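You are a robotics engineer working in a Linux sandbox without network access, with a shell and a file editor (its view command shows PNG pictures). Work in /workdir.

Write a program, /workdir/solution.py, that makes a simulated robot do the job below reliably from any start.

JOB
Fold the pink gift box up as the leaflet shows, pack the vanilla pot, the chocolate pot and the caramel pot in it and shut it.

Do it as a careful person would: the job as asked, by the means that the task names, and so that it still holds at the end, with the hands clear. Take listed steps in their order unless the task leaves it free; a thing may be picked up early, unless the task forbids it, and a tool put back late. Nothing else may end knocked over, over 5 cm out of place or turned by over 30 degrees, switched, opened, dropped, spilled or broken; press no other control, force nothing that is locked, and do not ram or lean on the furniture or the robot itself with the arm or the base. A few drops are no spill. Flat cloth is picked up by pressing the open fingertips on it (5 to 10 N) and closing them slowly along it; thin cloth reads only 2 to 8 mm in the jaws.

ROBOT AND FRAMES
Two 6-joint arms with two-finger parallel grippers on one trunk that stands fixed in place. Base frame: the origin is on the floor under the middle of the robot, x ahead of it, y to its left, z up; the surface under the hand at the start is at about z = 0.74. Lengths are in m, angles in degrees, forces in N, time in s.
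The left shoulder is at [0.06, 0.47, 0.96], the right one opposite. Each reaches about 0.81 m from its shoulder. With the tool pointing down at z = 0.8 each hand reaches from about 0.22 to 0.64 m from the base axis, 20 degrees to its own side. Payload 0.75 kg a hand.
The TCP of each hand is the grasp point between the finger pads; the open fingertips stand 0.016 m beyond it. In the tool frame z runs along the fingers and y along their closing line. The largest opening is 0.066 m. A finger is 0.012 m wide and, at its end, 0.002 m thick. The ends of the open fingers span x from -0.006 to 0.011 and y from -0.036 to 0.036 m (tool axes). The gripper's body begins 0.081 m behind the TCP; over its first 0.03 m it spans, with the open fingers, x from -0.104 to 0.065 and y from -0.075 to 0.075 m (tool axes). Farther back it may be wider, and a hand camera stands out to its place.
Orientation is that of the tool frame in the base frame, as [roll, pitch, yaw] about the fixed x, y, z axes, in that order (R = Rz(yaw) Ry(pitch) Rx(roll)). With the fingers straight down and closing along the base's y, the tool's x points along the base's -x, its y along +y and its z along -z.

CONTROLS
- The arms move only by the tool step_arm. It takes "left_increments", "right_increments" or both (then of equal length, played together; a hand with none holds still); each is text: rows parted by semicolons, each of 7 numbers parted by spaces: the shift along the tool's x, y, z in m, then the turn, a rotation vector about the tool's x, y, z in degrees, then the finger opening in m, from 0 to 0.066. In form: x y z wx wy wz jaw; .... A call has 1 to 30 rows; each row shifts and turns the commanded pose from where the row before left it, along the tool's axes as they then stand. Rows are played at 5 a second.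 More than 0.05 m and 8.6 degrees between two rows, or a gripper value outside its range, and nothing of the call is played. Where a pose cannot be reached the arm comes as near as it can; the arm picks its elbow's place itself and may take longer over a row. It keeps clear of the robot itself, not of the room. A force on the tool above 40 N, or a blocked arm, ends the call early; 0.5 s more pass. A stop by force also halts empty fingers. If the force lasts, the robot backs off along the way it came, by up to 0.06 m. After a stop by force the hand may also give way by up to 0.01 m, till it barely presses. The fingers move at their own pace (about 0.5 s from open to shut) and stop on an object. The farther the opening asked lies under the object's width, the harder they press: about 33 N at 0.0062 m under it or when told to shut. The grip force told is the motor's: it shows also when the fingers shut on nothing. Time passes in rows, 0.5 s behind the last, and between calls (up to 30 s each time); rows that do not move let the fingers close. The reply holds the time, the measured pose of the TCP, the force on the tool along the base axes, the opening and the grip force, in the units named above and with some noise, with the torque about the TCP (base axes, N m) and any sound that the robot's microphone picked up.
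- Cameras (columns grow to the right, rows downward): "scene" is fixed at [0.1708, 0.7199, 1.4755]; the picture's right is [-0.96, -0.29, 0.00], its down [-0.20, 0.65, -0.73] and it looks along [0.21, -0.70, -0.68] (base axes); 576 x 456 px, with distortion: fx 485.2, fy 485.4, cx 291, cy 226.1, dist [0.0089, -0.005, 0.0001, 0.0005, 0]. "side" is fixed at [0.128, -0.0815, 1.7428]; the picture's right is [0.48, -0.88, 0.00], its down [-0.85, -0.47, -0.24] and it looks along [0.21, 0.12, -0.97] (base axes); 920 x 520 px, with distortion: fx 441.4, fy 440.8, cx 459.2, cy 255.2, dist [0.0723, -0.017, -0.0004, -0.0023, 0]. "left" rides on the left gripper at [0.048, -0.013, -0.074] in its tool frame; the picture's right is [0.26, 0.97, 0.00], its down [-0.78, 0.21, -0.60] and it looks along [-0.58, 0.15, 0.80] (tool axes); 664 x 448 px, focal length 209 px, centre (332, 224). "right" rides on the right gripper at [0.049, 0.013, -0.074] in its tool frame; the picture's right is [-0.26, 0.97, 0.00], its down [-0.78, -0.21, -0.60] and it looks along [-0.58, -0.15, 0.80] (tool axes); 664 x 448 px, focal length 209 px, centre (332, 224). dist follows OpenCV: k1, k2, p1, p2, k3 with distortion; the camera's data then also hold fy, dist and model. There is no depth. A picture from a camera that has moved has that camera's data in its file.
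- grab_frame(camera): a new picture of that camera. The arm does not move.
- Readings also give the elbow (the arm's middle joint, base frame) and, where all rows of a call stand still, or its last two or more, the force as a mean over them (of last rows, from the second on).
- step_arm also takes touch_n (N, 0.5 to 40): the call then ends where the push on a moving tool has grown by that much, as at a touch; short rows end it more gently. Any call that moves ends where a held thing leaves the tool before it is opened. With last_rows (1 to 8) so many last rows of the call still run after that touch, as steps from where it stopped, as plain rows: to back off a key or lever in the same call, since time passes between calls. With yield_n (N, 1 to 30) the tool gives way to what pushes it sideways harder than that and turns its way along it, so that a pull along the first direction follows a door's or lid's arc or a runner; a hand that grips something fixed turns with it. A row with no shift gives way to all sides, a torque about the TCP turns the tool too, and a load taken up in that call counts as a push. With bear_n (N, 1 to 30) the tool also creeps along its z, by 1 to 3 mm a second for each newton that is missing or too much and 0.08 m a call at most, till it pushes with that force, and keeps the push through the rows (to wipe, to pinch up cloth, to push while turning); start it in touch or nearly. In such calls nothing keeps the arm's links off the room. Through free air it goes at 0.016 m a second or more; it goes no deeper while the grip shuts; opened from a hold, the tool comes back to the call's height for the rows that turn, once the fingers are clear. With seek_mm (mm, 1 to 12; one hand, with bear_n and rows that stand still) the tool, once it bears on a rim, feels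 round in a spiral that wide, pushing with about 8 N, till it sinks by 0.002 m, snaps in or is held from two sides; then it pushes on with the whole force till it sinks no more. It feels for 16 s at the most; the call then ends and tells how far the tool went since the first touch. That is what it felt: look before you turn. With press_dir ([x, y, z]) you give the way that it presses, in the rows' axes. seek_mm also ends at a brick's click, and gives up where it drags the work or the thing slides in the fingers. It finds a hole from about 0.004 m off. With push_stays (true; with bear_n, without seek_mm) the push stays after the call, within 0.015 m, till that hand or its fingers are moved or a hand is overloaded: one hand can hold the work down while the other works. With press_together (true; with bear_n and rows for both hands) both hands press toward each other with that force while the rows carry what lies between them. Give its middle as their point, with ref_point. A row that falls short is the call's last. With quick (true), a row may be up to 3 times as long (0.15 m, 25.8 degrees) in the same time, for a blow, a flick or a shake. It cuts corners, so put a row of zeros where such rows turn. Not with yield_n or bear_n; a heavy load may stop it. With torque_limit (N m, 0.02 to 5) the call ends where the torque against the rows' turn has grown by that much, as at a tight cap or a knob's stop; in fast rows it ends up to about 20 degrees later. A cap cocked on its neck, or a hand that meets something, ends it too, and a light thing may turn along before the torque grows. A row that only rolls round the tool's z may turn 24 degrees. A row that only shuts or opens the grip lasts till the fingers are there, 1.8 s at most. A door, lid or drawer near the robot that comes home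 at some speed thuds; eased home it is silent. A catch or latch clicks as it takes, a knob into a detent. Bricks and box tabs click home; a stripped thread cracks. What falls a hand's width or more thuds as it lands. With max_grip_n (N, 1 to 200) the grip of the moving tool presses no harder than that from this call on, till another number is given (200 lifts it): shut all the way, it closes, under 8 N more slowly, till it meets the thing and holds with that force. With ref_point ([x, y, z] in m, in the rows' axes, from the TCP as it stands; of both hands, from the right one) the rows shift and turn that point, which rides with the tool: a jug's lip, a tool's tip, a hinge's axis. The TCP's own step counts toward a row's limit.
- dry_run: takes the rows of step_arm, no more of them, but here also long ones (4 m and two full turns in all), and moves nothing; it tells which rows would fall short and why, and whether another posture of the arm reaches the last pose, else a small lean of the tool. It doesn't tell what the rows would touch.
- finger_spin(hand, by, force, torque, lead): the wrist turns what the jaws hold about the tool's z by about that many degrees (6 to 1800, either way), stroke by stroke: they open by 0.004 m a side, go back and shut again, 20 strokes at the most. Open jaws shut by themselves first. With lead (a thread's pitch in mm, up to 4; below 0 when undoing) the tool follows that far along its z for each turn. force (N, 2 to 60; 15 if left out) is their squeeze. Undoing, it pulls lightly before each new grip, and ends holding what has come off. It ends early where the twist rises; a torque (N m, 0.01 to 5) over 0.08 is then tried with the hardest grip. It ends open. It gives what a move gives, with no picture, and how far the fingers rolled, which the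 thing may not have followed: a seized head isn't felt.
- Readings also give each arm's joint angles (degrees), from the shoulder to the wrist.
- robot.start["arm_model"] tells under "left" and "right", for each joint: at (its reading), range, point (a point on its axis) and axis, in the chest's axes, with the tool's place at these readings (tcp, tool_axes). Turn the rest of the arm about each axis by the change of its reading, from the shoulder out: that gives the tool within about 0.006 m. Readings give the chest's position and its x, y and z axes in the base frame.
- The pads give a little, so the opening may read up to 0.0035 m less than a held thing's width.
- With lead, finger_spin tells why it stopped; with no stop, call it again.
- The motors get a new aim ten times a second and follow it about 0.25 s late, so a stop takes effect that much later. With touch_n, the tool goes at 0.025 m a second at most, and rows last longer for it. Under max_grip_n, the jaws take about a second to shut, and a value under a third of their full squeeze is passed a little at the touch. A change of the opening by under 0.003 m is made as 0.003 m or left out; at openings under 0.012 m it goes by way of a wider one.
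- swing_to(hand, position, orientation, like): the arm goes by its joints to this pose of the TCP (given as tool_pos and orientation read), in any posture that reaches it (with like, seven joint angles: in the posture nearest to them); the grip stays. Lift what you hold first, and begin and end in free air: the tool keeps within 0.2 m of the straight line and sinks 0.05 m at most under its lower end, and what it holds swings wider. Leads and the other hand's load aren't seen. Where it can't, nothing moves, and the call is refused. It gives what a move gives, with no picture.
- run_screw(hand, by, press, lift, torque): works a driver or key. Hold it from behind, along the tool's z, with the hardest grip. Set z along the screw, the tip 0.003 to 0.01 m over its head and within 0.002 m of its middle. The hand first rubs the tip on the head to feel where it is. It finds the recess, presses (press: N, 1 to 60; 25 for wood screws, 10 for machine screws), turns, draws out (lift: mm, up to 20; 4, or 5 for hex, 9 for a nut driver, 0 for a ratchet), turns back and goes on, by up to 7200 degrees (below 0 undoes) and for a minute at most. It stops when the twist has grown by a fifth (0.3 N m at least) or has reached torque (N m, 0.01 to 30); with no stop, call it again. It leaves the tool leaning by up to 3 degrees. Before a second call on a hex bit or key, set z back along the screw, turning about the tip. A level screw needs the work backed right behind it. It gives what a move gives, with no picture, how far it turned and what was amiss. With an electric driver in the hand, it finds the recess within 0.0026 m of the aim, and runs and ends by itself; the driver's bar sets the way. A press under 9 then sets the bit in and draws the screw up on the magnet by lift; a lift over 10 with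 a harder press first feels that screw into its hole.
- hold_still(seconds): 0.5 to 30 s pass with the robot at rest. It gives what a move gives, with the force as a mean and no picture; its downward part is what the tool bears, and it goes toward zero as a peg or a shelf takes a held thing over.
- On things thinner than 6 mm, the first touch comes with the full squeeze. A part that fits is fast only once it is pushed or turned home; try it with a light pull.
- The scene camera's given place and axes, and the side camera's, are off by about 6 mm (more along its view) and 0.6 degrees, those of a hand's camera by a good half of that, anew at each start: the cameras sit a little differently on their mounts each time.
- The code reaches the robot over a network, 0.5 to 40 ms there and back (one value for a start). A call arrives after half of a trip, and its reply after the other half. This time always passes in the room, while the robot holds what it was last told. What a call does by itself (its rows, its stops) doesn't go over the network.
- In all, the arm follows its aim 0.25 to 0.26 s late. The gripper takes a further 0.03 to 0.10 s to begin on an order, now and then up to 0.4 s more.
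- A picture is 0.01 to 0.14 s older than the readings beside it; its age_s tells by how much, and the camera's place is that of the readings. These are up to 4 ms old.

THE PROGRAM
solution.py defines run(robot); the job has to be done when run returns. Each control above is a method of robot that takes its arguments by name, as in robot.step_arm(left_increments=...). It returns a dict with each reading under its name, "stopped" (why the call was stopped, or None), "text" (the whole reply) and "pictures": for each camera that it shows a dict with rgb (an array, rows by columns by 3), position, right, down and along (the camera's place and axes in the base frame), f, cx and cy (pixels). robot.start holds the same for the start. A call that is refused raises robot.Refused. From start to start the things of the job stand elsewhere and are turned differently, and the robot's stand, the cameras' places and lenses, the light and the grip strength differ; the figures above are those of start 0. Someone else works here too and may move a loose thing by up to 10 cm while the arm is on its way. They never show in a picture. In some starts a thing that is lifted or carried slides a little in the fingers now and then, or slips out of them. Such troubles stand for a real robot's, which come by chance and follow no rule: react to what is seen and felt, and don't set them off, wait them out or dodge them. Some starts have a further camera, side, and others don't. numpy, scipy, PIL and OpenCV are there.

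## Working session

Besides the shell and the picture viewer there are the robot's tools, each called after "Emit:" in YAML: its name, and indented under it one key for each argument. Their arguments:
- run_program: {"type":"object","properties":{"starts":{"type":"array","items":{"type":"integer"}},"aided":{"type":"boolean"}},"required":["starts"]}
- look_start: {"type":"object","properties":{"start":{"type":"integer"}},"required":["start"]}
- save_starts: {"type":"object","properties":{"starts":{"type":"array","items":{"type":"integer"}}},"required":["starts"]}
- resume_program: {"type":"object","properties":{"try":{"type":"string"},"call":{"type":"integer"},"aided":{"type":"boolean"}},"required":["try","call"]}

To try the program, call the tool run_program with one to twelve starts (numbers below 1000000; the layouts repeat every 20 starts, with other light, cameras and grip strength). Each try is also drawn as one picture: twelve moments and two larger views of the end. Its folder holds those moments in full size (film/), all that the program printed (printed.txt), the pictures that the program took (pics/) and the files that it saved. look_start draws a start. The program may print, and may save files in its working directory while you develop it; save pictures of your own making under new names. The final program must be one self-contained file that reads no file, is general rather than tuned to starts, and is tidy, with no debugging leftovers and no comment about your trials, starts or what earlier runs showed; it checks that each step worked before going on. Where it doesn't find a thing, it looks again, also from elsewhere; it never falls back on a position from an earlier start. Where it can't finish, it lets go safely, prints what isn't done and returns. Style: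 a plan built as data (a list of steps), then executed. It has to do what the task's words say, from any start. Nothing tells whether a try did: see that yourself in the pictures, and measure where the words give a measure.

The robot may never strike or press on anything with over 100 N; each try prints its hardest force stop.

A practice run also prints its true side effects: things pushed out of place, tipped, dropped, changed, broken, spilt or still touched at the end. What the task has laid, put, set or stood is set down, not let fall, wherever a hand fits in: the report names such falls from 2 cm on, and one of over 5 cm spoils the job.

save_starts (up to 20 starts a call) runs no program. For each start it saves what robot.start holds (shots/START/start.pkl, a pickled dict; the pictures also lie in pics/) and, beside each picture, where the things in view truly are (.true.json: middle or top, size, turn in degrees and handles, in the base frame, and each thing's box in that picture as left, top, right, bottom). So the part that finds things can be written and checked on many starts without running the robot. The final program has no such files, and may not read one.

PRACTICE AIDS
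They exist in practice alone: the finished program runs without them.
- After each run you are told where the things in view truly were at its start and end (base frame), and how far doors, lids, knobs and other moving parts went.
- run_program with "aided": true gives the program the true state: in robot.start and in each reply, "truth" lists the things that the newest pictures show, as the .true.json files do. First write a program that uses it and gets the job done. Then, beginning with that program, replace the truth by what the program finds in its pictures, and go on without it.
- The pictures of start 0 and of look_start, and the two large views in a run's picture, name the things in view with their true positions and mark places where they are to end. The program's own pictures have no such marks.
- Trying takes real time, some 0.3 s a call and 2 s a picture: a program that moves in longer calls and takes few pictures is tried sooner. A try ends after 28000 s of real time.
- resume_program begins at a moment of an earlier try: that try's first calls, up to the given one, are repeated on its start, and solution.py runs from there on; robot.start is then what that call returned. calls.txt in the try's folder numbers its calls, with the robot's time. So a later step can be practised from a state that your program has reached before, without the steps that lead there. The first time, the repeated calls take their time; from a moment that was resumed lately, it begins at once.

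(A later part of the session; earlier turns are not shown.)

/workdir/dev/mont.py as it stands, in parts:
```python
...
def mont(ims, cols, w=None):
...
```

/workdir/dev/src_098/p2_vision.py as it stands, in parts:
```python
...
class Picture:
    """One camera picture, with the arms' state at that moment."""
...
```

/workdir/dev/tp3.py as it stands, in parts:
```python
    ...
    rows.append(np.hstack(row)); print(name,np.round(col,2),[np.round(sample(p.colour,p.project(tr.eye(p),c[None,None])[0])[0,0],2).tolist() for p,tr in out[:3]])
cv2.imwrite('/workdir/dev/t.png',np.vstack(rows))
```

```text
Not done: lock the left end wall; slide the box to the pots; pack the vanilla pot; pack the chocolate pot; pack the caramel pot; fold the lid's wings; fold the tuck flap; put the wings inside the end walls; put the tuck flap inside the front wall; press the lid shut

start 55: the program ran to its end; ended at 1049 s after 498 calls; force stops 1, the hardest at 44 N; side effects: none; picture: runs/100_start55/film.png
truly, at the start (base frame, m): pink gift box middle [0.317, 0.161, 0.741], turned -86.0 degrees; vanilla pot middle [0.325, -0.169, 0.771], turned -106.0 degrees; pink gift box inside top [0.321, 0.161, 0.742], turned -86.0 degrees; chocolate pot middle [0.414, -0.175, 0.771], turned -94.0 degrees; caramel pot middle [0.504, -0.181, 0.771], turned -82.0 degrees; pink gift box front wall middle [0.239, 0.156, 0.741], turned to 0.0 degrees (shut 90.0, open 0.0); pink gift box right front ear middle [0.248, 0.03, 0.741], turned to -0.0 degrees (shut 90.0, open 0.0); pink gift box right inner wall middle [0.33, -0.033, 0.741], turned to -0.0 degrees (shut 90.0, open 0.0); pink gift box right outer wall middle [0.326, 0.027, 0.741], turned to -0.0 degrees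 (shut 90.0, open 0.0); pink gift box right wall top middle [0.328, -0.003, 0.741], turned to -0.0 degrees (shut 90.0, open 0.0); pink gift box back wall middle [0.396, 0.166, 0.741], turned to -0.0 degrees (shut 90.0, open 0.0); pot board middle [0.414, -0.175, 0.745], turned -94.0 degrees; pink gift box left front ear middle [0.232, 0.281, 0.741], turned to -0.0 degrees (shut 90.0, open 0.0); pink gift box right back ear middle [0.402, 0.04, 0.741], turned to 0.0 degrees (shut 90.0, open 0.0); pink gift box left outer wall middle [0.308, 0.294, 0.741], turned to -0.0 degrees (shut 90.0, open 0.0); pink gift box left wall top middle [0.306, 0.325, 0.741], turned to -0.0 degrees (shut 90.0, open 0.0)
truly, at the end (base frame, m): pink gift box middle [0.336, 0.072, 0.741], turned -91.0 degrees; vanilla pot middle [0.341, 0.133, 0.763], turned -103.0 degrees; pink gift box inside top [0.34, 0.072, 0.742], turned -91.0 degrees; chocolate pot middle [0.338, 0.075, 0.763], turned -90.0 degrees; caramel pot middle [0.336, 0.015, 0.763], turned -80.0 degrees; pink gift box right wall top middle [0.334, -0.032, 0.797], turned to 93.6 degrees (shut 90.0, open 0.0); pink gift box right outer wall middle [0.334, -0.034, 0.769], turned to 89.5 degrees (shut 90.0, open 0.0); pink gift box right lid wing middle [0.334, -0.026, 0.774], turned to 88.9 degrees (shut 90.0, open 0.0); pink gift box right inner wall middle [0.334, -0.029, 0.769], turned to 85.6 degrees (shut 90.0, open 0.0); pot board middle [0.415, -0.175, 0.745], turned -94.0 degrees; pink gift box left wall top middle [0.338, 0.176, 0.797], turned to 87.4 degrees (shut 90.0, open 0.0); pink gift box left outer wall middle [0.338, 0.178, 0.769], turned to 89.5 degrees (shut 90.0, open 0.0); pink gift box left front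 ear middle [0.309, 0.176, 0.768], turned to 89.4 degrees (shut 90.0, open 0.0); pink gift box lid middle [0.336, 0.072, 0.795], turned to 91.0 degrees (shut 90.0, open 0.0); pink gift box left inner wall middle [0.338, 0.173, 0.77], turned to 91.8 degrees (shut 90.0, open 0.0); pink gift box left lid wing middle [0.337, 0.17, 0.774], turned to 88.9 degrees (shut 90.0, open 0.0)
truly, parts that move: pink gift box front wall turns from 90 (shut) to 0 (open) degrees: 0 at the start, 0 to 149.2 on the way, 89.1 at the end; pink gift box right front ear turns from 90 (shut) to 0 (open) degrees: -0 at the start, -27.7 to 150.2 on the way, 89.4 at the end; pink gift box right inner wall turns from 90 (shut) to 0 (open) degrees: -0 at the start, -0 to 136.9 on the way, 85.6 at the end; pink gift box right outer wall turns from 90 (shut) to 0 (open) degrees: -0 at the start, -0.2 to 90.6 on the way, 89.5 at the end; pink gift box right wall top turns from 90 (shut) to 0 (open) degrees: -0 at the start, -1.2 to 96.4 on the way, 93.6 at the end; pink gift box back wall turns from 90 (shut) to 0 (open) degrees: -0 at the start, -0.1 to 145.1 on the way, 91.4 at the end; pink gift box left front ear turns from 90 (shut) to 0 (open) degrees: -0 at the start, -27.7 to 155.1 on the way, 89.4 at the end; pink gift box right back ear turns from 90 (shut) to 0 (open) degrees: 0 at the start, -1.3 to 149.7 on the way, 89.4 at the end
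Done: find the blank
Done: find the pots
Done: slide the blank between the hands
  start the front wall: stopped in row 5 (left hand): the force on the tool passed its limit at 44 N (the readings are from after the stop); the commanded pose is now the measured one
Done: start the front wall
Done: raise the front wall
Done: start the left wing
Done: start the left end
Done: start the right end
Done: lift the back wall
Done: raise the back wall
Done: fold in the left back ear
Done: fold in the left front ear
Done: fold in the right back ear
Done: fold in the right front ear
Done: stand the front wall upright
Done: raise the right end wall
Done: lock the right end wall
Done: raise the left end wall
  lock the left end wall: the tab has not clicked
Done: lock the left end wall
Done: slide the box to the pots
Done: pack the vanilla pot
Done: pack the chocolate pot
Done: pack the caramel pot
Done: fold the lid's wings
Done: fold the tuck flap
Done: put the wings inside the end walls
Done: put the tuck flap inside the front wall
Done: press the lid shut

start 56: the program ran to its end; ended at 964 s after 455 calls; force stops 0; side effects: none; picture: runs/100_start56/film.png
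truly, at the start (base frame, m): pink gift box middle [0.309, 0.12, 0.741], turned -73.0 degrees; vanilla pot middle [0.349, -0.175, 0.771], turned -104.0 degrees; pink gift box inside top [0.313, 0.121, 0.742], turned -73.0 degrees; chocolate pot middle [0.439, -0.179, 0.771], turned -92.0 degrees; caramel pot middle [0.529, -0.183, 0.771], turned -80.0 degrees; pink gift box back wall middle [0.384, 0.144, 0.741], turned to -0.0 degrees (shut 90.0, open 0.0); pink gift box front wall middle [0.234, 0.096, 0.741], turned to 0.0 degrees (shut 90.0, open 0.0); pink gift box right outer wall middle [0.349, -0.008, 0.741], turned to -0.0 degrees (shut 90.0, open 0.0); pink gift box right back ear middle [0.42, 0.023, 0.741], turned to 0.0 degrees (shut 90.0, open 0.0); pink gift box right wall top middle [0.358, -0.037, 0.741], turned to -0.0 degrees (shut 90.0, open 0.0); pink gift box lid middle [0.459, 0.167, 0.741], turned to -0.0 degrees (shut 90.0, open 0.0); pink gift box right front ear middle [0.273, -0.023, 0.741], turned to -0.0 degrees (shut 90.0, open 0.0); pink gift box right inner wall middle [0.367, -0.065, 0.741], turned to -0.0 degrees (shut 90.0, open 0.0); pink gift box right lid wing middle [0.495, 0.055, 0.741], turned to 0.0 degrees (shut 90.0, open 0.0); pink gift box left back ear middle [0.345, 0.263, 0.741], turned to 0.0 degrees (shut 90.0, open 0.0); pink gift box left outer wall middle [0.269, 0.248, 0.741], turned to -0.0 degrees (shut 90.0, open 0.0)
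truly, at the end (base frame, m): pink gift box middle [0.346, 0.073, 0.741], turned -93.0 degrees; vanilla pot middle [0.35, 0.131, 0.763], turned -104.0 degrees; pink gift box inside top [0.35, 0.073, 0.742], turned -93.0 degrees; chocolate pot middle [0.347, 0.076, 0.763], turned -91.0 degrees; caramel pot middle [0.343, 0.017, 0.763], turned -80.0 degrees; pink gift box right wall top middle [0.34, -0.03, 0.797], turned to 94.2 degrees (shut 90.0, open 0.0); pink gift box right outer wall middle [0.34, -0.033, 0.769], turned to 89.5 degrees (shut 90.0, open 0.0); pink gift box right lid wing middle [0.34, -0.025, 0.774], turned to 88.9 degrees (shut 90.0, open 0.0); pink gift box right front ear middle [0.311, -0.029, 0.768], turned to 89.4 degrees (shut 90.0, open 0.0); pink gift box right inner wall middle [0.34, -0.028, 0.769], turned to 85.0 degrees (shut 90.0, open 0.0); pink gift box right back ear middle [0.368, -0.032, 0.767], turned to 89.5 degrees (shut 90.0, open 0.0); pot board middle [0.439, -0.179, 0.745], turned -92.0 degrees; pink gift box left wall top middle [0.352, 0.177, 0.797], turned to 94.9 degrees (shut 90.0, open 0.0); pink gift box left front ear middle [0.323, 0.178, 0.768], turned to 89.4 degrees (shut 90.0, open 0.0); pink gift box left outer wall middle [0.352, 0.179, 0.769], turned to 89.5 degrees (shut 90.0, open 0.0); pink gift box lid middle [0.346, 0.073, 0.795], turned to 91.2 degrees (shut 90.0, open 0.0)
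truly, parts that move: pink gift box back wall turns from 90 (shut) to 0 (open) degrees: -0 at the start, -0.1 to 143.7 on the way, 91.1 at the end; pink gift box front wall turns from 90 (shut) to 0 (open) degrees: 0 at the start, 0 to 148.2 on the way, 89.2 at the end; pink gift box right outer wall turns from 90 (shut) to 0 (open) degrees: -0 at the start, -0.2 to 90.6 on the way, 89.5 at the end; pink gift box right back ear turns from 90 (shut) to 0 (open) degrees: 0 at the start, -1.3 to 151 on the way, 89.5 at the end; pink gift box right wall top turns from 90 (shut) to 0 (open) degrees: -0 at the start, -1.9 to 97 on the way, 94.2 at the end; pink gift box lid turns from 90 (shut) to 0 (open) degrees: -0 at the start, -66.7 to 91.3 on the way, 91.2 at the end; pink gift box right front ear turns from 90 (shut) to 0 (open) degrees: -0 at the start, -25 to 150.7 on the way, 89.4 at the end; pink gift box right inner wall turns from 90 (shut) to 0 (open) degrees: -0 at the start, -0 to 140 on the way, 85 at the end
Done: find the blank
Done: find the pots
Done: slide the blank between the hands
  start the front wall: the flap has slipped out of the nip
Done: start the front wall
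Done: raise the front wall
Done: start the left wing
Done: start the left end
Done: start the right end
Done: lift the back wall
Done: raise the back wall
Done: fold in the left back ear
Done: fold in the left front ear
Done: fold in the right back ear
Done: fold in the right front ear
Done: stand the front wall upright
Done: raise the right end wall
Done: lock the right end wall
Done: raise the left end wall
Done: lock the left end wall
Done: slide the box to the pots
Done: pack the vanilla pot
Done: pack the chocolate pot
Done: pack the caramel pot
Done: fold the lid's wings
Done: fold the tuck flap
Done: put the wings inside the end walls
Done: put the tuck flap inside the front wall
Done: press the lid shut

start 57: the program ran to its end; ended at 1029 s after 481 calls; force stops 0; side effects: none; picture: runs/100_start57/film.png
truly, at the start (base frame, m): pink gift box middle [0.353, 0.125, 0.741], turned -94.0 degrees; vanilla pot middle [0.333, -0.199, 0.771], turned -79.0 degrees; pink gift box inside top [0.357, 0.125, 0.742], turned -94.0 degrees; chocolate pot middle [0.416, -0.165, 0.771], turned -67.0 degrees; caramel pot middle [0.499, -0.13, 0.771], turned -55.0 degrees; pot board middle [0.416, -0.165, 0.745], turned -67.0 degrees; pink gift box front wall middle [0.274, 0.131, 0.741], turned to 0.0 degrees (shut 90.0, open 0.0); pink gift box back wall middle [0.432, 0.12, 0.741], turned to -0.0 degrees (shut 90.0, open 0.0); pink gift box left front ear middle [0.285, 0.256, 0.741], turned to -0.0 degrees (shut 90.0, open 0.0); pink gift box left outer wall middle [0.362, 0.259, 0.741], turned to -0.0 degrees (shut 90.0, open 0.0); pink gift box left wall top middle [0.364, 0.289, 0.741], turned to -0.0 degrees (shut 90.0, open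 0.0); pink gift box left back ear middle [0.439, 0.245, 0.741], turned to 0.0 degrees (shut 90.0, open 0.0); pink gift box right front ear middle [0.267, 0.005, 0.741], turned to -0.0 degrees (shut 90.0, open 0.0); pink gift box right inner wall middle [0.339, -0.068, 0.741], turned to -0.0 degrees (shut 90.0, open 0.0); pink gift box right outer wall middle [0.344, -0.008, 0.741], turned to -0.0 degrees (shut 90.0, open 0.0); pink gift box left inner wall middle [0.366, 0.319, 0.741], turned to -0.0 degrees (shut 90.0, open 0.0)
truly, at the end (base frame, m): pink gift box middle [0.349, 0.057, 0.741], turned -88.0 degrees; vanilla pot middle [0.349, 0.116, 0.763], turned -78.0 degrees; chocolate pot middle [0.349, 0.057, 0.763], turned -65.0 degrees; caramel pot middle [0.353, -0.001, 0.763], turned -80.0 degrees; pink gift box right wall top middle [0.353, -0.047, 0.797], turned to 85.7 degrees (shut 90.0, open 0.0); pink gift box right outer wall middle [0.353, -0.049, 0.769], turned to 89.5 degrees (shut 90.0, open 0.0); pink gift box right lid wing middle [0.353, -0.041, 0.774], turned to 88.9 degrees (shut 90.0, open 0.0); pink gift box right inner wall middle [0.353, -0.044, 0.77], turned to 93.5 degrees (shut 90.0, open 0.0); pink gift box right back ear middle [0.381, -0.046, 0.767], turned to 89.5 degrees (shut 90.0, open 0.0); pot board middle [0.416, -0.165, 0.745], turned -67.0 degrees; pink gift box lid middle [0.349, 0.057, 0.795], turned to 91.4 degrees (shut 90.0, open 0.0); pink gift box left wall top middle [0.345, 0.16, 0.797], turned to 84.4 degrees (shut 90.0, open 0.0); pink gift box front wall middle [0.298, 0.055, 0.769], turned to 89.4 degrees (shut 90.0, open 0.0); pink gift box tuck flap middle [0.3, 0.055, 0.768], turned to 88.1 degrees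 (shut 90.0, open 0.0); pink gift box left outer wall middle [0.345, 0.163, 0.769], turned to 89.5 degrees (shut 90.0, open 0.0); pink gift box left front ear middle [0.316, 0.159, 0.768], turned to 89.4 degrees (shut 90.0, open 0.0)
truly, parts that move: pink gift box front wall turns from 90 (shut) to 0 (open) degrees: 0 at the start, 0 to 149.3 on the way, 89.4 at the end; pink gift box back wall turns from 90 (shut) to 0 (open) degrees: -0 at the start, -0.1 to 146.6 on the way, 90.9 at the end; pink gift box left front ear turns from 90 (shut) to 0 (open) degrees: -0 at the start, -27.7 to 144.9 on the way, 89.4 at the end; pink gift box left outer wall turns from 90 (shut) to 0 (open) degrees: -0 at the start, -0.2 to 90.5 on the way, 89.5 at the end; pink gift box left wall top turns from 90 (shut) to 0 (open) degrees: -0 at the start, -2.1 to 87.4 on the way, 84.4 at the end; pink gift box left back ear turns from 90 (shut) to 0 (open) degrees: 0 at the start, -12.7 to 146.1 on the way, 89.5 at the end; pink gift box right front ear turns from 90 (shut) to 0 (open) degrees: -0 at the start, -27.7 to 153.8 on the way, 89.4 at the end; pink gift box right inner wall turns from 90 (shut) to 0 (open) degrees: -0 at the start, -0 to 130.3 on the way, 93.5 at the end
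Done: find the blank
Done: find the pots
Done: slide the blank between the hands
Done: start the front wall
Done: raise the front wall
Done: start the left wing
Done: start the left end
Done: start the right end
Done: lift the back wall
Done: raise the back wall
Done: fold in the left back ear
Done: fold in the left front ear
Done: fold in the right back ear
Done: fold in the right front ear
Done: stand the front wall upright
Done: raise the right end wall
  lock the right end wall: the finger has not come up on the ridge
Done: lock the right end wall
Done: raise the left end wall
Done: lock the left end wall
Done: slide the box to the pots
Done: pack the vanilla pot
Done: pack the chocolate pot
Done: pack the caramel pot
Done: fold the lid's wings
Done: fold the tuck flap
Done: put the wings inside the end walls
Done: put the tuck flap inside the front wall
Done: press the lid shut
```

View /workdir/runs/100_start47/film.png

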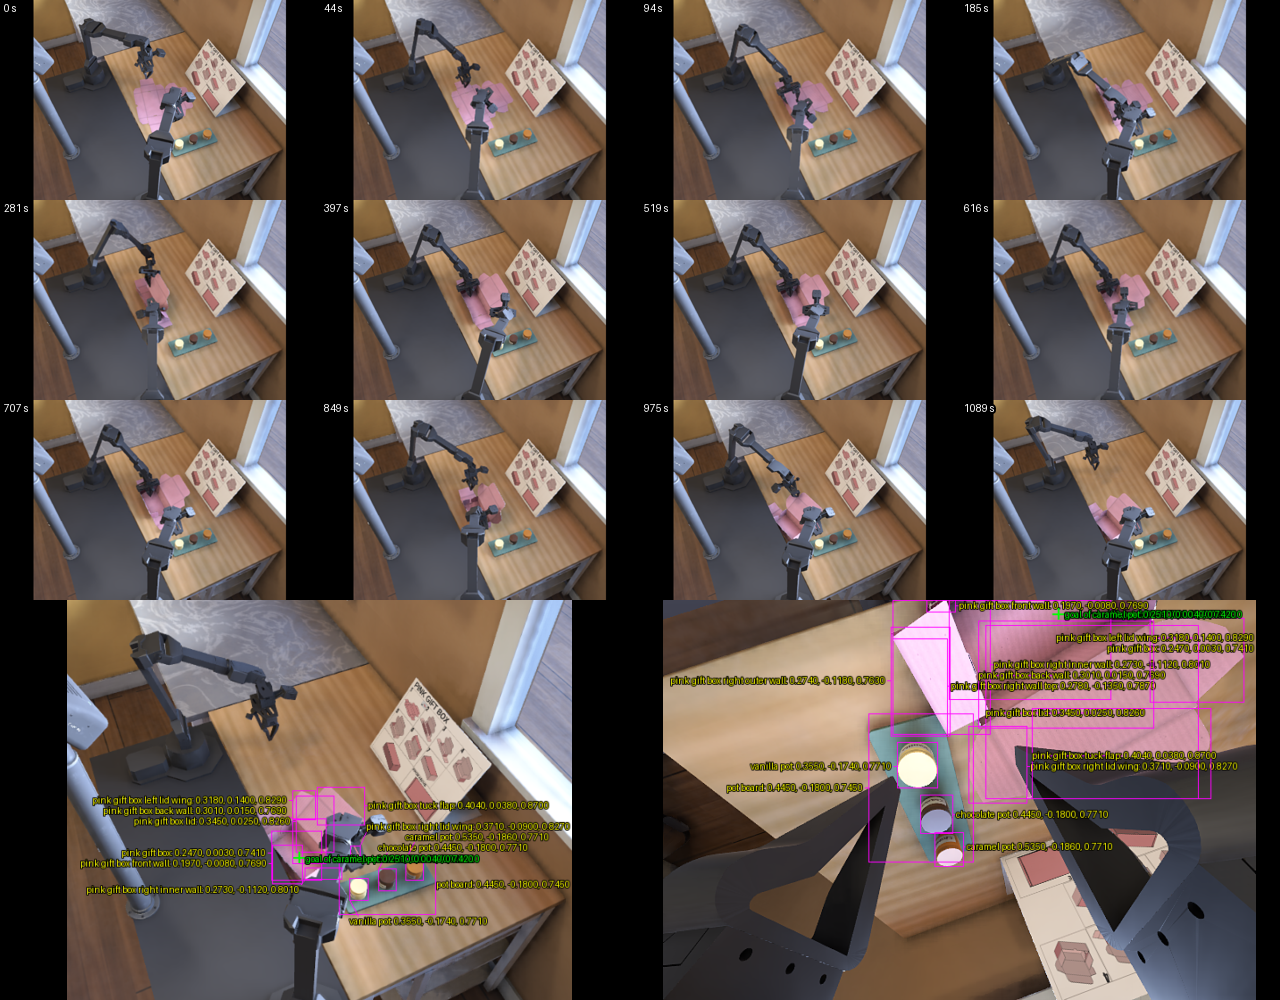

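```bash
cd /workdir; ls runs/100_start47 runs/100_start47/pics | tail -40; tail -75 runs/100_start47/calls.txt | cut -c1-220; cat dev/lab.py
```

```text
341_right.json
341_right.png
342_scene.json
342_scene.png
349_left.json
349_left.png
350_right.json
350_right.png
351_scene.json
351_scene.png
356_left.json
356_left.png
357_right.json
357_right.png
358_scene.json
358_scene.png
361_left.json
361_left.png
362_right.json
362_right.png
363_scene.json
363_scene.png
366_left.json
366_left.png
367_right.json
367_right.png
368_scene.json
368_scene.png
371_left.json
371_left.png
372_right.json
372_right.png
373_scene.json
373_scene.png
376_left.json
376_left.png
377_right.json
377_right.png
378_scene.json
378_scene.png
270 746.5 s step_arm
271 750.3 s step_arm
272 751.2 s step_arm
273 753.3 s step_arm
274 753.3 s grab_frame
275 753.5 s grab_frame
276 753.6 s grab_frame
277 771.6 s step_arm
278 772.3 s step_arm
279 773.0 s step_arm
280 777.3 s step_arm
281 781.9 s step_arm
282 788.5 s step_arm
283 789.8 s step_arm
284 791.0 s step_arm
285 799.5 s hold_still
286 801.6 s step_arm
287 803.6 s step_arm
288 804.8 s step_arm
289 804.9 s grab_frame
290 804.9 s grab_frame
291 808.8 s grab_frame
292 821.7 s step_arm
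293 823.3 s step_arm
294 825.7 s step_arm
295 828.9 s step_arm
296 830.5 s step_arm
297 832.4 s step_arm
298 835.0 s step_arm
299 836.8 s step_arm
300 838.5 s step_arm
301 839.9 s step_arm
302 842.2 s step_arm
303 848.9 s step_arm
304 850.5 s step_arm
305 852.0 s step_arm
306 852.0 s grab_frame
307 852.0 s grab_frame
308 852.5 s grab_frame
309 873.8 s step_arm
310 879.7 s step_arm
311 882.2 s step_arm
312 884.8 s step_arm
313 886.8 s step_arm
314 890.8 s step_arm
315 890.8 s grab_frame
316 890.9 s grab_frame
317 890.9 s grab_frame
318 927.4 s step_arm
319 928.3 s swing_to
320 929.0 s swing_to
321 935.8 s step_arm
322 935.8 s grab_frame
323 935.9 s grab_frame
324 935.9 s grab_frame
325 972.5 s step_arm
326 973.3 s step_arm
327 973.3 s grab_frame
328 974.9 s grab_frame
329 975.0 s grab_frame
330 1011.6 s step_arm
331 1012.4 s step_arm
332 1012.4 s grab_frame
333 1012.4 s grab_frame
334 1012.4 s grab_frame
335 1049.2 s step_arm
336 1049.9 s step_arm
337 1049.9 s grab_frame
338 1051.4 s grab_frame
339 1051.4 s grab_frame
340 1087.9 s step_arm
341 1088.7 s step_arm
342 1088.7 s grab_frame
343 1088.7 s grab_frame
344 1088.8 s grab_frame
"""Debug harness: logs estimate against truth, marks step boundaries, resumes. The program itself never sees the truth."""
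import sys,pickle,glob,time,traceback,os
sys.path.insert(0,'/workdir/src')
import p9_plan as P
from p9_plan import *
np.set_printoptions(suppress=True,linewidth=220,precision=1)
def tname(n): return n.replace('pink gift box ','').replace(' flap','').replace('wall top','top').replace('lid wing','wing').replace(' wall','')
def short(n): return {'front':'F','back':'B','lid':'L','tuck':'T'}.get(n) or ''.join(w[0] for w in n.split())
def overlay(tr,p):
    im=np.clip((p.rgb[...,::-1]/255.)**.8*255,0,255).astype(np.uint8).copy()
    if p.clear is None: p.clear=tr.clear_view(p)
    e=cv2.Canny((p.clear*255).astype(np.uint8),50,100)>0; im[e]=(0,160,255)
    point,pixel,across,panel,on=tr.rims_in_view(p)
    for q,o in zip(pixel,on): cv2.circle(im,tuple(int(round(a*16)) for a in q),12,(255,255,0) if o else (0,255,0),-1,cv2.LINE_AA,4)
    return cv2.rotate(im,cv2.ROTATE_180) if p.camera in HANDS else im
class Spy:
    def __init__(s,robot): s.r=robot; s.start=robot.start; s.Refused=robot.Refused; s.n=0; s.th={}; s.shown={}; s.seen=[]; s.note(robot.start)
    def note(s,r):
        if 'truth' in r: s.seen=[]
        for t in r.get('truth',[]): n=tname(t['name']); s.th[n]=t; s.seen.append(n)
    def __getattr__(s,k):
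        f=getattr(s.r,k)
        def g(**kw):
            try: r=f(**kw)
            except s.Refused as e: s.n+=1; say(s.n,'REFUSED',k,str(e)[:150]); raise
            s.n+=1; s.note(r)
            extra=[l for l in r['text'].split('\n') if not l.startswith(('clock','left','right','chest','stops so'))]
            if extra and k!='grab_frame': say(s.n,'TEXT',[e[:130] for e in extra])
            return r
        return g
    def news(s):
        out=[]; b=s.th.get('pink gift box')
        if b:
            v=np.r_[np.array(b['centre'])*1000,b['yaw'],b['tilt']]
            if np.abs(v-s.shown.get('box',0)).max()>1.5: s.shown['box']=v; out.append('box %d,%d,%d %d t%d'%tuple(v.round()))
        for n in sorted(s.th):
            t=s.th[n]
            if 'now' in t and abs(t['now']-s.shown.get(n,0))>1.5: s.shown[n]=t['now']; out.append('%s=%.0f'%(short(n),t['now']))
            if n.endswith(' pot'):
                v=np.r_[np.array(t['centre'])*1000,t['tilt']]
                if np.abs(v-s.shown.get(n,0)).max()>2.5: s.shown[n]=v; out.append(n[:3]+' %d,%d,%d t%d'%tuple(v.round()))
        return ' '.join(out)
OUT=[None]
def say(*a): print(*a,file=OUT[0])
def caller():
    for f in traceback.extract_stack()[::-1]:
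        if any(k in f.filename for k in('p5_','p6_','p7_','p8_','p9_')): return '%s:%d'%(f.name,f.lineno)
    return ''
class Lab(Worker):
    def play(s,paths,free=False,**kw):
        try: Worker.play(s,paths,free,**kw)
        finally:
            D=s.tracker.desk(); txt=[]
            for h in paths:
                a=s.arms[h]; g=inv(D)@s.tracker.tool(h,paths[h][-1][0])@TIP; t=inv(D)@s.tip(h); Q=np.degrees([p[0] for p in paths[h]])
                txt.append(h[0]+' %.0f,%.0f,%.0f'%tuple(g[:3,3]/MM)+' e%.1f,%.1f,%.1f'%tuple((t-g)[:3,3]/MM)+' j%.1f/%.0f'%(a.width/MM,a.grip)+(' F%.0f,%.0f,%.0f'%tuple(D[:3,:3].T@a.force) if a.push.any() else '')+(' q5=%.0f'%Q[:,4].min() if Q[:,4].min()<12 else '')+(' q3=%.0f'%Q[:,2].min() if Q[:,2].min()<27 else ''))
            say(s.robot.n,caller(),*txt,'|',s.robot.news())
    def straight_path(s,*a,**k):
        path,miss=Worker.straight_path(s,*a,**k)
        if miss>.001: say('MISS %.1f'%(miss/MM),caller())
        return path,miss
    def picture(s,c):
        p=Worker.picture(s,c); p.n=s.robot.n; s.fresh.append(p); return p
    def look(s,*cams,folds=()):
        s.fresh=[]; pre=pickle.dumps(s.tracker); r=Worker.look(s,*cams,folds=folds); s.report(pre,folds); return r
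    def report(s,pre=None,folds=None):
        tr=s.tracker; th=s.robot.th; txt=[]
        for p in s.fresh: cv2.imwrite('ov_%03d_%s.jpg'%(p.n,p.camera),overlay(tr,p)); txt.append('%s %d/%d'%(p.camera[0],p.matches[:,1].sum(),len(p.matches)))
        if pre: pickle.dump((pre,folds,[(p.camera,cv2.imencode('.png',p.rgb)[1],{k:getattr(p,k) for k in('joints','jaws','told','focal','centre','lens')}) for p in s.fresh],{n:th[n] for n in s.robot.seen}),open('look_%03d.pkl'%s.robot.n,'wb'))
        if 'pink gift box' in th:
            b=th['pink gift box']; txt.append('err %.0f,%.0f,%.1f'%(*((tr.x[:2]-b['centre'][:2])/MM),np.degrees(tr.x[5])-b['yaw']))
            txt+=['%s %.0f%s(%.0f)'%(short(n),tr.angle(n),'!!' if abs(tr.angle(n)-th[n]['now'])>7 else '',th[n]['now']) for n in INDEX if n in th and n!='floor' and (n in (folds or ()) or (n in s.robot.seen and abs(tr.angle(n)-th[n]['now'])>4))]
        else: txt+=['box %.0f,%.0f,%.0f'%(*(tr.x[:2]/MM),np.degrees(tr.x[5]))]+['%s %.0f'%(short(n),tr.angle(n)) for n in folds or ()]
        say(s.robot.n,'look',caller(),*txt,'|',s.robot.news()); s.fresh=[]
def main(robot,resume=None,last=None,first=None,extra=None):
    OUT[0]=open('out.txt','w',buffering=1); spy=Spy(robot); states={}; Lab.fresh=[]; P.print=lambda *a:(say('>>',*a),print(*a))
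    if resume:
        states=pickle.load(open(glob.glob(f'/workdir/runs/{resume[0]}*/states.pkl')[0],'rb')); st,th,k=pickle.loads(states[resume[1]])
        job=Lab.__new__(Lab); job.__dict__.update(st); job.tracker.__dict__.setdefault('loose',BROAD.copy()); job.packed=set(job.packed); job.robot=spy; job.reply=robot.start; spy.n=resume[1]; spy.th={**th,**spy.th}; states={c:v for c,v in states.items() if c<=resume[1]}
    else: job=Lab(spy); k=0
    if first is not None: k=first
    if extra: return extra(job)
    for i in range(k,len(PLAN) if last is None else last+1):
        step=PLAN[i]; states[spy.n]=pickle.dumps(({a:v for a,v in job.__dict__.items() if a not in('robot','reply','fresh')},spy.th,i)); pickle.dump(states,open('states.pkl','wb'))
        say('== STEP',i,step.text,'@',spy.n,time.strftime('%M:%S'))
        try: ok=carry_out(job,step)
        except Exception: say(traceback.format_exc()); return
        if job.fresh: job.report()
        if step.action in(find_pots,pack_pot): say('pots',*[n[:3]+' %.0f,%.0f,%.0f'%tuple((p-spy.th[n+' pot']['centre'])/MM-(0,0,21.5)) for n,p in job.tracker.pots.items() if n+' pot' in spy.th])
        if not ok: say('== FAILED',i,step.text); let_go(job); return
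    states[spy.n]=pickle.dumps(({a:v for a,v in job.__dict__.items() if a not in('robot','reply','fresh')},spy.th,i+1)); pickle.dump(states,open('states.pkl','wb'))
    say('== END @',spy.n,time.strftime('%M:%S'))
```

```bash
cd /workdir; cat dev/mont.py | head -30; ls runs/100_start47/pics/*.png | xargs -n1 basename | tr '\n' ' '; echo; ls runs/100_start54/pics/*.png | xargs -n1 basename | tail -40 | tr '\n' ' '; tail -62 runs/100_start54/calls.txt | tr '\n' ';'; ls runs/100_start47
```

```text
import cv2, numpy as np, sys
def mont(ims, cols, w=None):
    if w: ims=[cv2.resize(i,(w,int(i.shape[0]*w/i.shape[1])),interpolation=cv2.INTER_AREA if w<i.shape[1] else cv2.INTER_CUBIC) for i in ims]
    H=max(i.shape[0] for i in ims); W=max(i.shape[1] for i in ims)
    rows=(len(ims)+cols-1)//cols
    M=np.zeros((rows*H,cols*W,3),np.uint8)
    for k,i in enumerate(ims):
        r,c=divmod(k,cols); M[r*H:r*H+i.shape[0],c*W:c*W+i.shape[1]]=i
    return M
000_left.png 000_right.png 000_scene.png 000_side.png 003_left.png 004_right.png 005_scene.png 006_right.png 007_left.png 008_scene.png 010_left.png 011_right.png 012_scene.png 014_left.png 015_right.png 016_scene.png 023_left.png 024_right.png 025_scene.png 027_left.png 028_right.png 029_scene.png 036_left.png 051_left.png 052_scene.png 054_left.png 067_left.png 068_scene.png 070_left.png 084_left.png 085_scene.png 087_left.png 098_left.png 099_scene.png 104_left.png 116_left.png 117_scene.png 124_left.png 136_left.png 137_scene.png 139_left.png 153_left.png 154_scene.png 159_left.png 172_left.png 173_scene.png 175_left.png 187_left.png 188_scene.png 195_right.png 196_left.png 197_scene.png 209_right.png 210_scene.png 212_right.png 213_left.png 214_scene.png 225_right.png 226_scene.png 227_left.png 230_right.png 231_left.png 232_scene.png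 244_right.png 245_scene.png 246_left.png 248_right.png 249_left.png 250_scene.png 262_right.png 263_scene.png 264_left.png 266_right.png 267_left.png 268_scene.png 279_right.png 280_scene.png 281_left.png 287_left.png 296_left.png 297_scene.png 299_left.png 306_right.png 307_left.png 308_scene.png 322_right.png 323_scene.png 324_left.png 340_left.png 341_right.png 342_scene.png 349_left.png 350_right.png 351_scene.png 356_left.png 357_right.png 358_scene.png 361_left.png 362_right.png 363_scene.png 366_left.png 367_right.png 368_scene.png 371_left.png 372_right.png 373_scene.png 376_left.png 377_right.png 378_scene.png 
201_scene.png 202_right.png 210_right.png 222_right.png 223_scene.png 225_right.png 236_right.png 237_scene.png 242_left.png 252_left.png 253_scene.png 255_left.png 261_right.png 274_right.png 275_scene.png 291_left.png 292_right.png 303_right.png 304_scene.png 306_right.png 312_left.png 323_left.png 324_scene.png 339_left.png 340_right.png 367_left.png 368_right.png 369_scene.png 371_right.png 388_left.png 389_right.png 390_scene.png 392_right.png 406_left.png 407_right.png 408_scene.png 410_right.png 426_left.png 427_right.png 428_scene.png 325 724.3 s step_arm;326 724.3 s grab_frame;327 724.4 s grab_frame;328 724.4 s grab_frame;329 733.8 s step_arm;330 733.8 s grab_frame;331 735.2 s step_arm;332 736.4 s step_arm;333 737.9 s step_arm;334 740.5 s step_arm;335 742.9 s step_arm;336 745.3 s step_arm;337 747.9 s step_arm;338 749.7 s step_arm;339 751.5 s step_arm;340 754.0 s step_arm;341 762.0 s step_arm;342 764.3 s step_arm;343 767.1 s step_arm;344 769.3 s step_arm;345 774.7 s step_arm;346 774.7 s grab_frame;347 774.8 s grab_frame;348 774.8 s grab_frame;349 782.2 s step_arm;350 782.2 s grab_frame;351 783.8 s step_arm;352 784.9 s step_arm;353 786.5 s step_arm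;354 789.1 s step_arm;355 791.5 s step_arm;356 793.9 s step_arm;357 796.4 s step_arm;358 798.7 s step_arm;359 800.4 s step_arm;360 803.0 s step_arm;361 807.7 s step_arm;362 810.6 s step_arm;363 813.9 s step_arm;364 813.9 s grab_frame;365 814.0 s grab_frame;366 814.0 s grab_frame;367 824.8 s step_arm;368 824.8 s grab_frame;369 826.6 s step_arm;370 827.4 s step_arm;371 828.1 s step_arm;372 830.7 s step_arm;373 833.1 s step_arm;374 835.5 s step_arm;375 838.1 s step_arm;376 840.2 s step_arm;377 841.9 s step_arm;378 844.5 s step_arm;379 845.2 s swing_to;380 846.0 s swing_to;381 848.1 s step_arm;382 851.3 s step_arm;383 854.6 s step_arm;384 854.6 s grab_frame;385 854.6 s grab_frame;386 854.7 s grab_frame;calls.txt
film
film.png
pics
printed.txt
solution.py
```

```bash
cd /workdir; cat > dev/pm.py <<'E'
"""pm.py 100_start47 cols width n1 n2 ... -> dev/t.png"""
import sys,glob,cv2,numpy as np
sys.path.insert(0,'/workdir/dev')
from mont import mont
d=sys.argv[1]; ims=[]
for n in sys.argv[4:]:
    f=glob.glob(f'/workdir/runs/{d}/pics/{int(n):03d}_*.png')[0]; im=cv2.imread(f)
    if 'left' in f.split('/')[-1] or 'right' in f.split('/')[-1]: im=cv2.rotate(im,cv2.ROTATE_180)
    im=np.clip((im/255.)**.8*255,0,255).astype(np.uint8); cv2.putText(im,f.split('/')[-1][:-4],(5,22),0,.7,(0,255,255),2); ims.append(im)
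cv2.imwrite('/workdir/dev/t.png',mont(ims,int(sys.argv[2]),int(sys.argv[3])))
E
python3 dev/pm.py 100_start47 3 560 195 209 210 225 262 279 306 322 324 340 341 342; cp dev/t.png dev/t2.png; python3 dev/pm.py 100_start54 3 560 312 323 339 340 367 368 369 371 388
```

```text
(no output)
```

View /workdir/dev/t2.png

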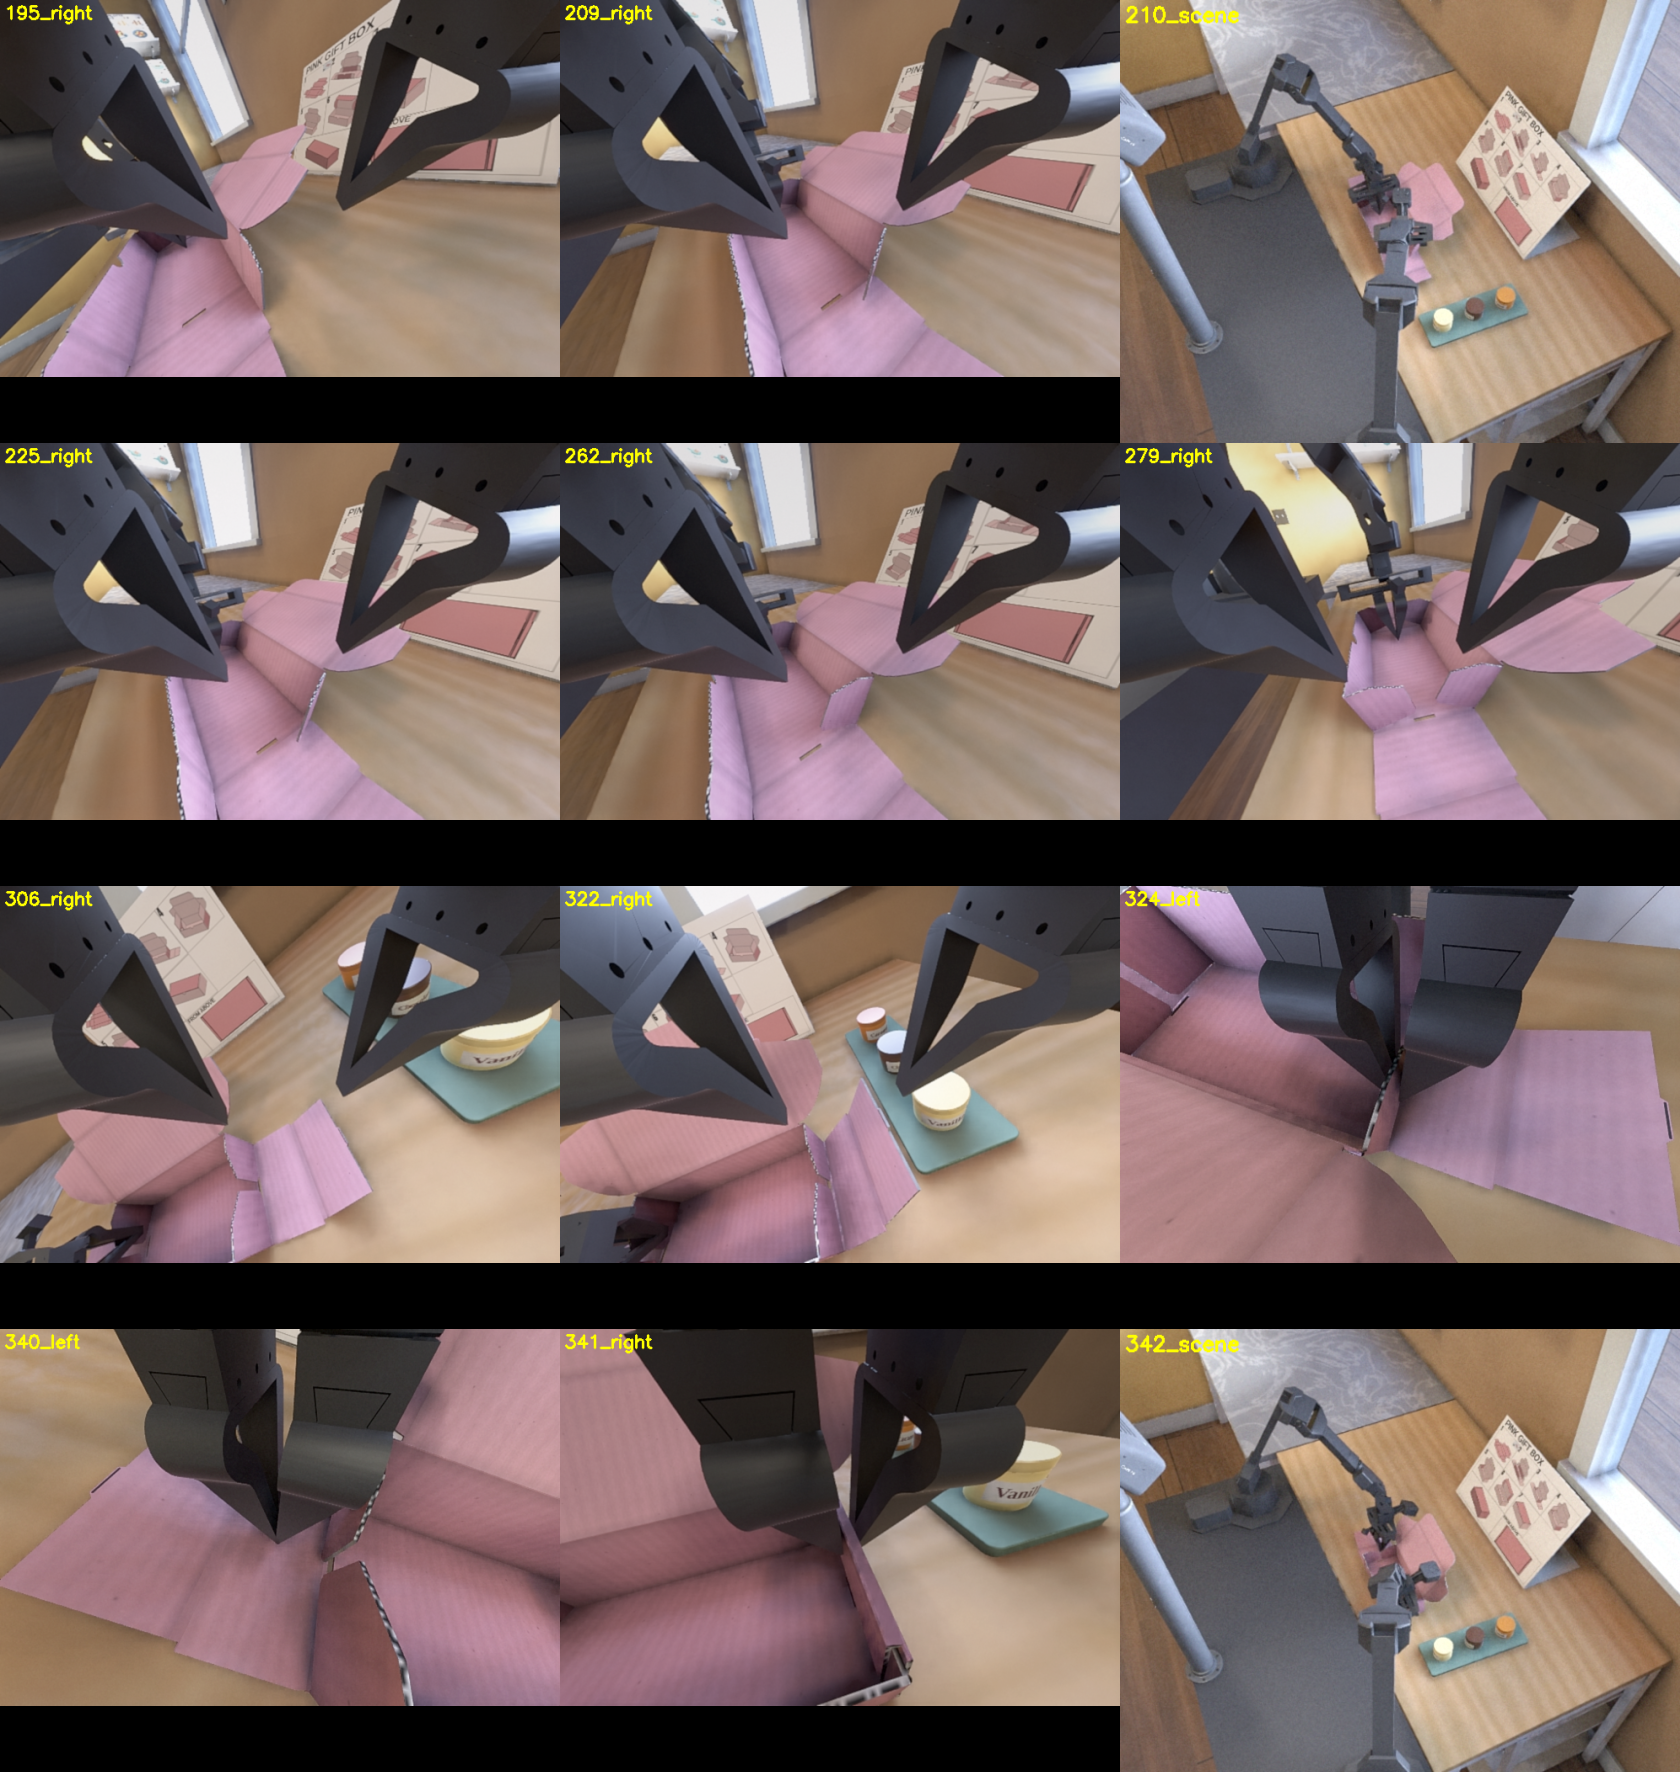

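View /workdir/dev/t.png

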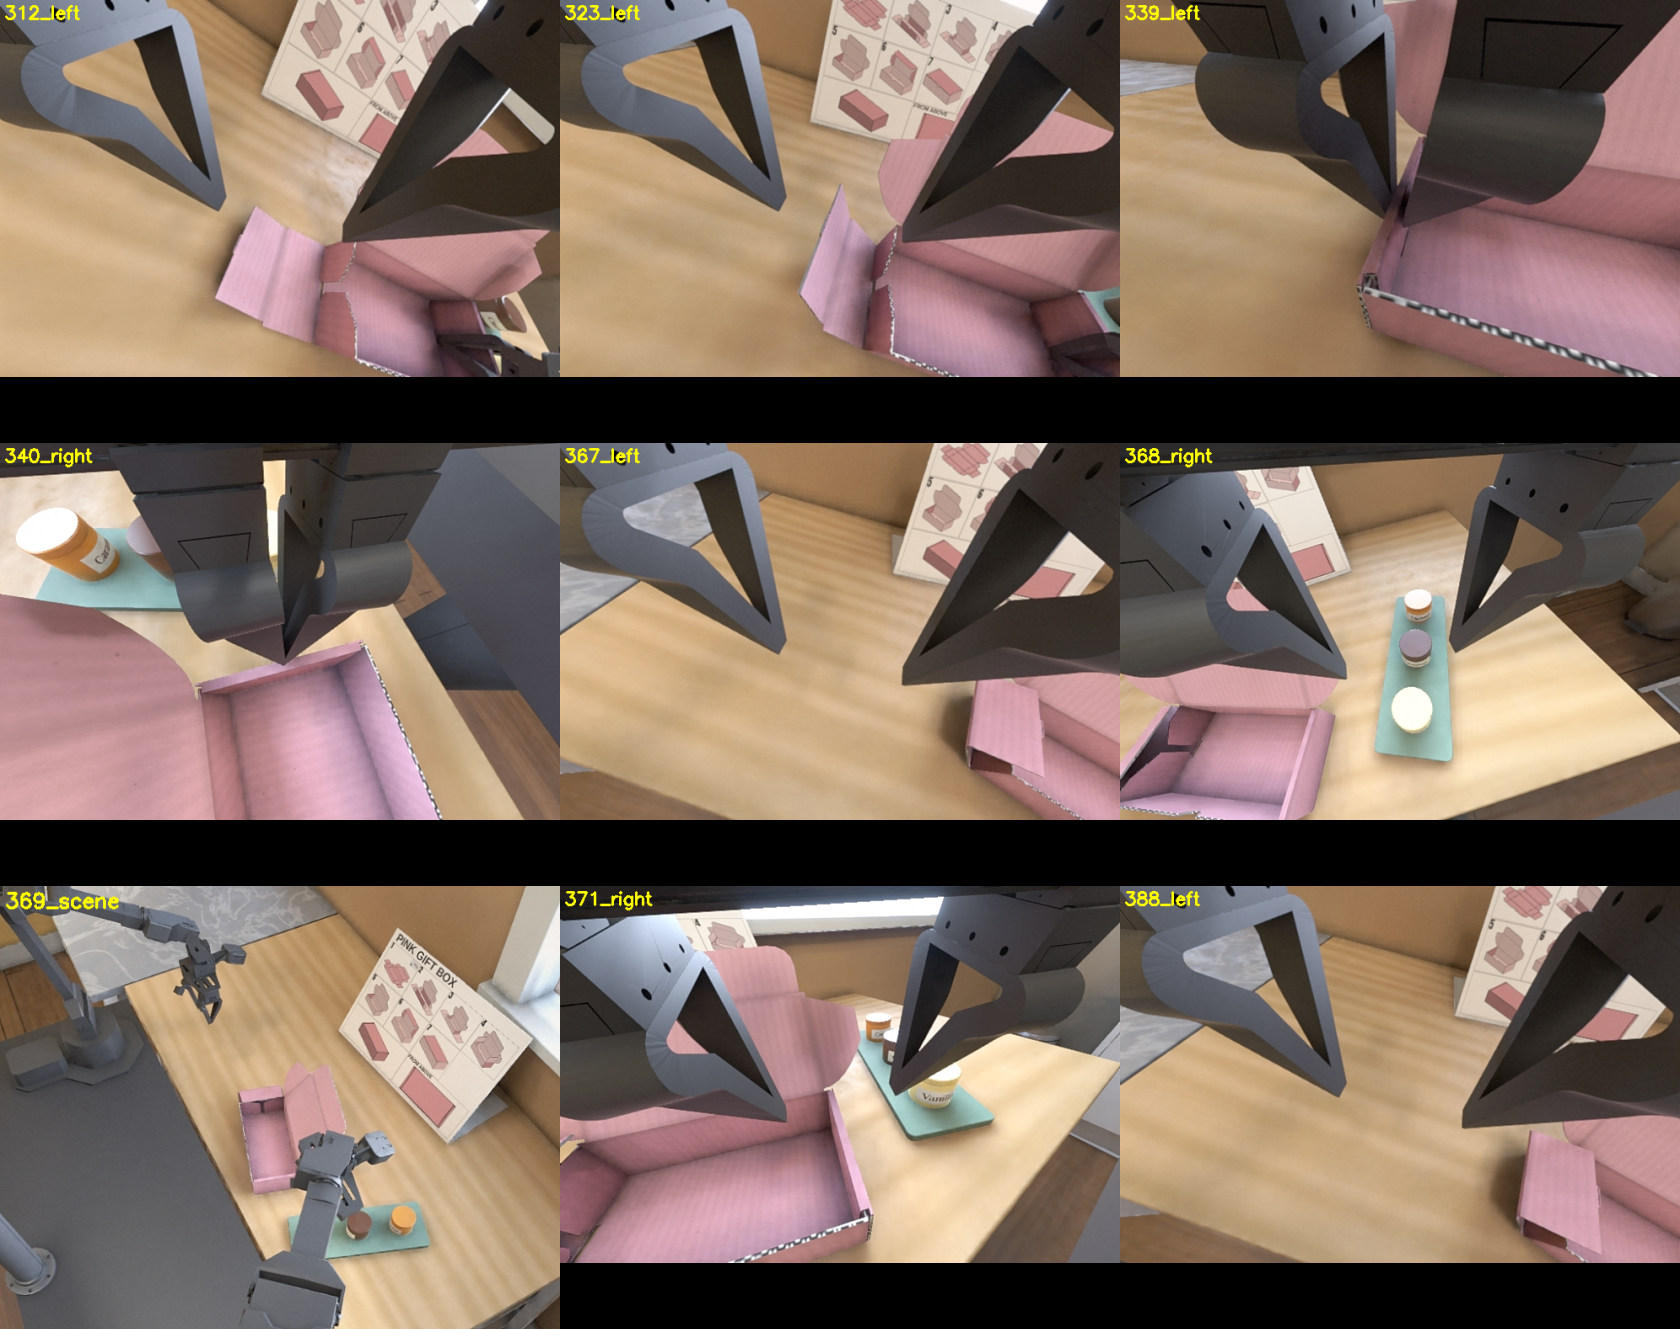

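```bash
cd /workdir; cat runs/100_start47/pics/306_right.json; cat > dev/pk.py <<'E'
"""pk.py 100_start47 n1 n2 ... : picture and pinkness"""
import sys,glob,json,cv2,numpy as np
sys.path.insert(0,'/workdir/dev'); sys.path.insert(0,'/workdir/src')
from mont import mont
from p2_vision import *
def load(f):
    d=json.load(open(f[:-4]+'.json')); d['rgb']=cv2.imread(f)[...,::-1].copy(); return Picture(f[:-4].split('_')[-1],d,None,None)
if __name__=='__main__':
    ims=[]
    for n in sys.argv[2:]:
        f=glob.glob(f'/workdir/runs/{sys.argv[1]}/pics/{int(n):03d}_*.png')[0]; p=load(f)
        m,b=p.hue.sum(2),p.hue[...,1]; sure=(m>.25)&(b>.03)&(p.hue[...,0]>.1)&(p.light>4.2); print(n,sure.sum(),np.median(m[sure]))
        ims+=[p.rgb[...,::-1],cv2.cvtColor((p.pink*255).astype(np.uint8),cv2.COLOR_GRAY2BGR)]
    cv2.imwrite('/workdir/dev/t.png',mont(ims,4,420))
E
python3 dev/pk.py 100_start47 3 4 5 306 307 308 356 357 358 377
```

```text
{"position": [0.2848, -0.0545, 0.9295], "right": [0.2586, 0.8462, 0.466], "down": [0.6894, -0.4995, 0.5245], "along": [0.6765, 0.1857, -0.7125], "f": 209.4, "cx": 332.0, "cy": 224.0, "age_s": 0.031}3 29312 0.42055845
4 40268 0.449049
5 7202 0.42577004
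306 45410 0.46422505
307 123157 0.45632267
308 3171 0.43983364
356 13189 0.38018703
357 54534 0.41498637
358 5771 0.39585018
377 56954 0.4085393
```

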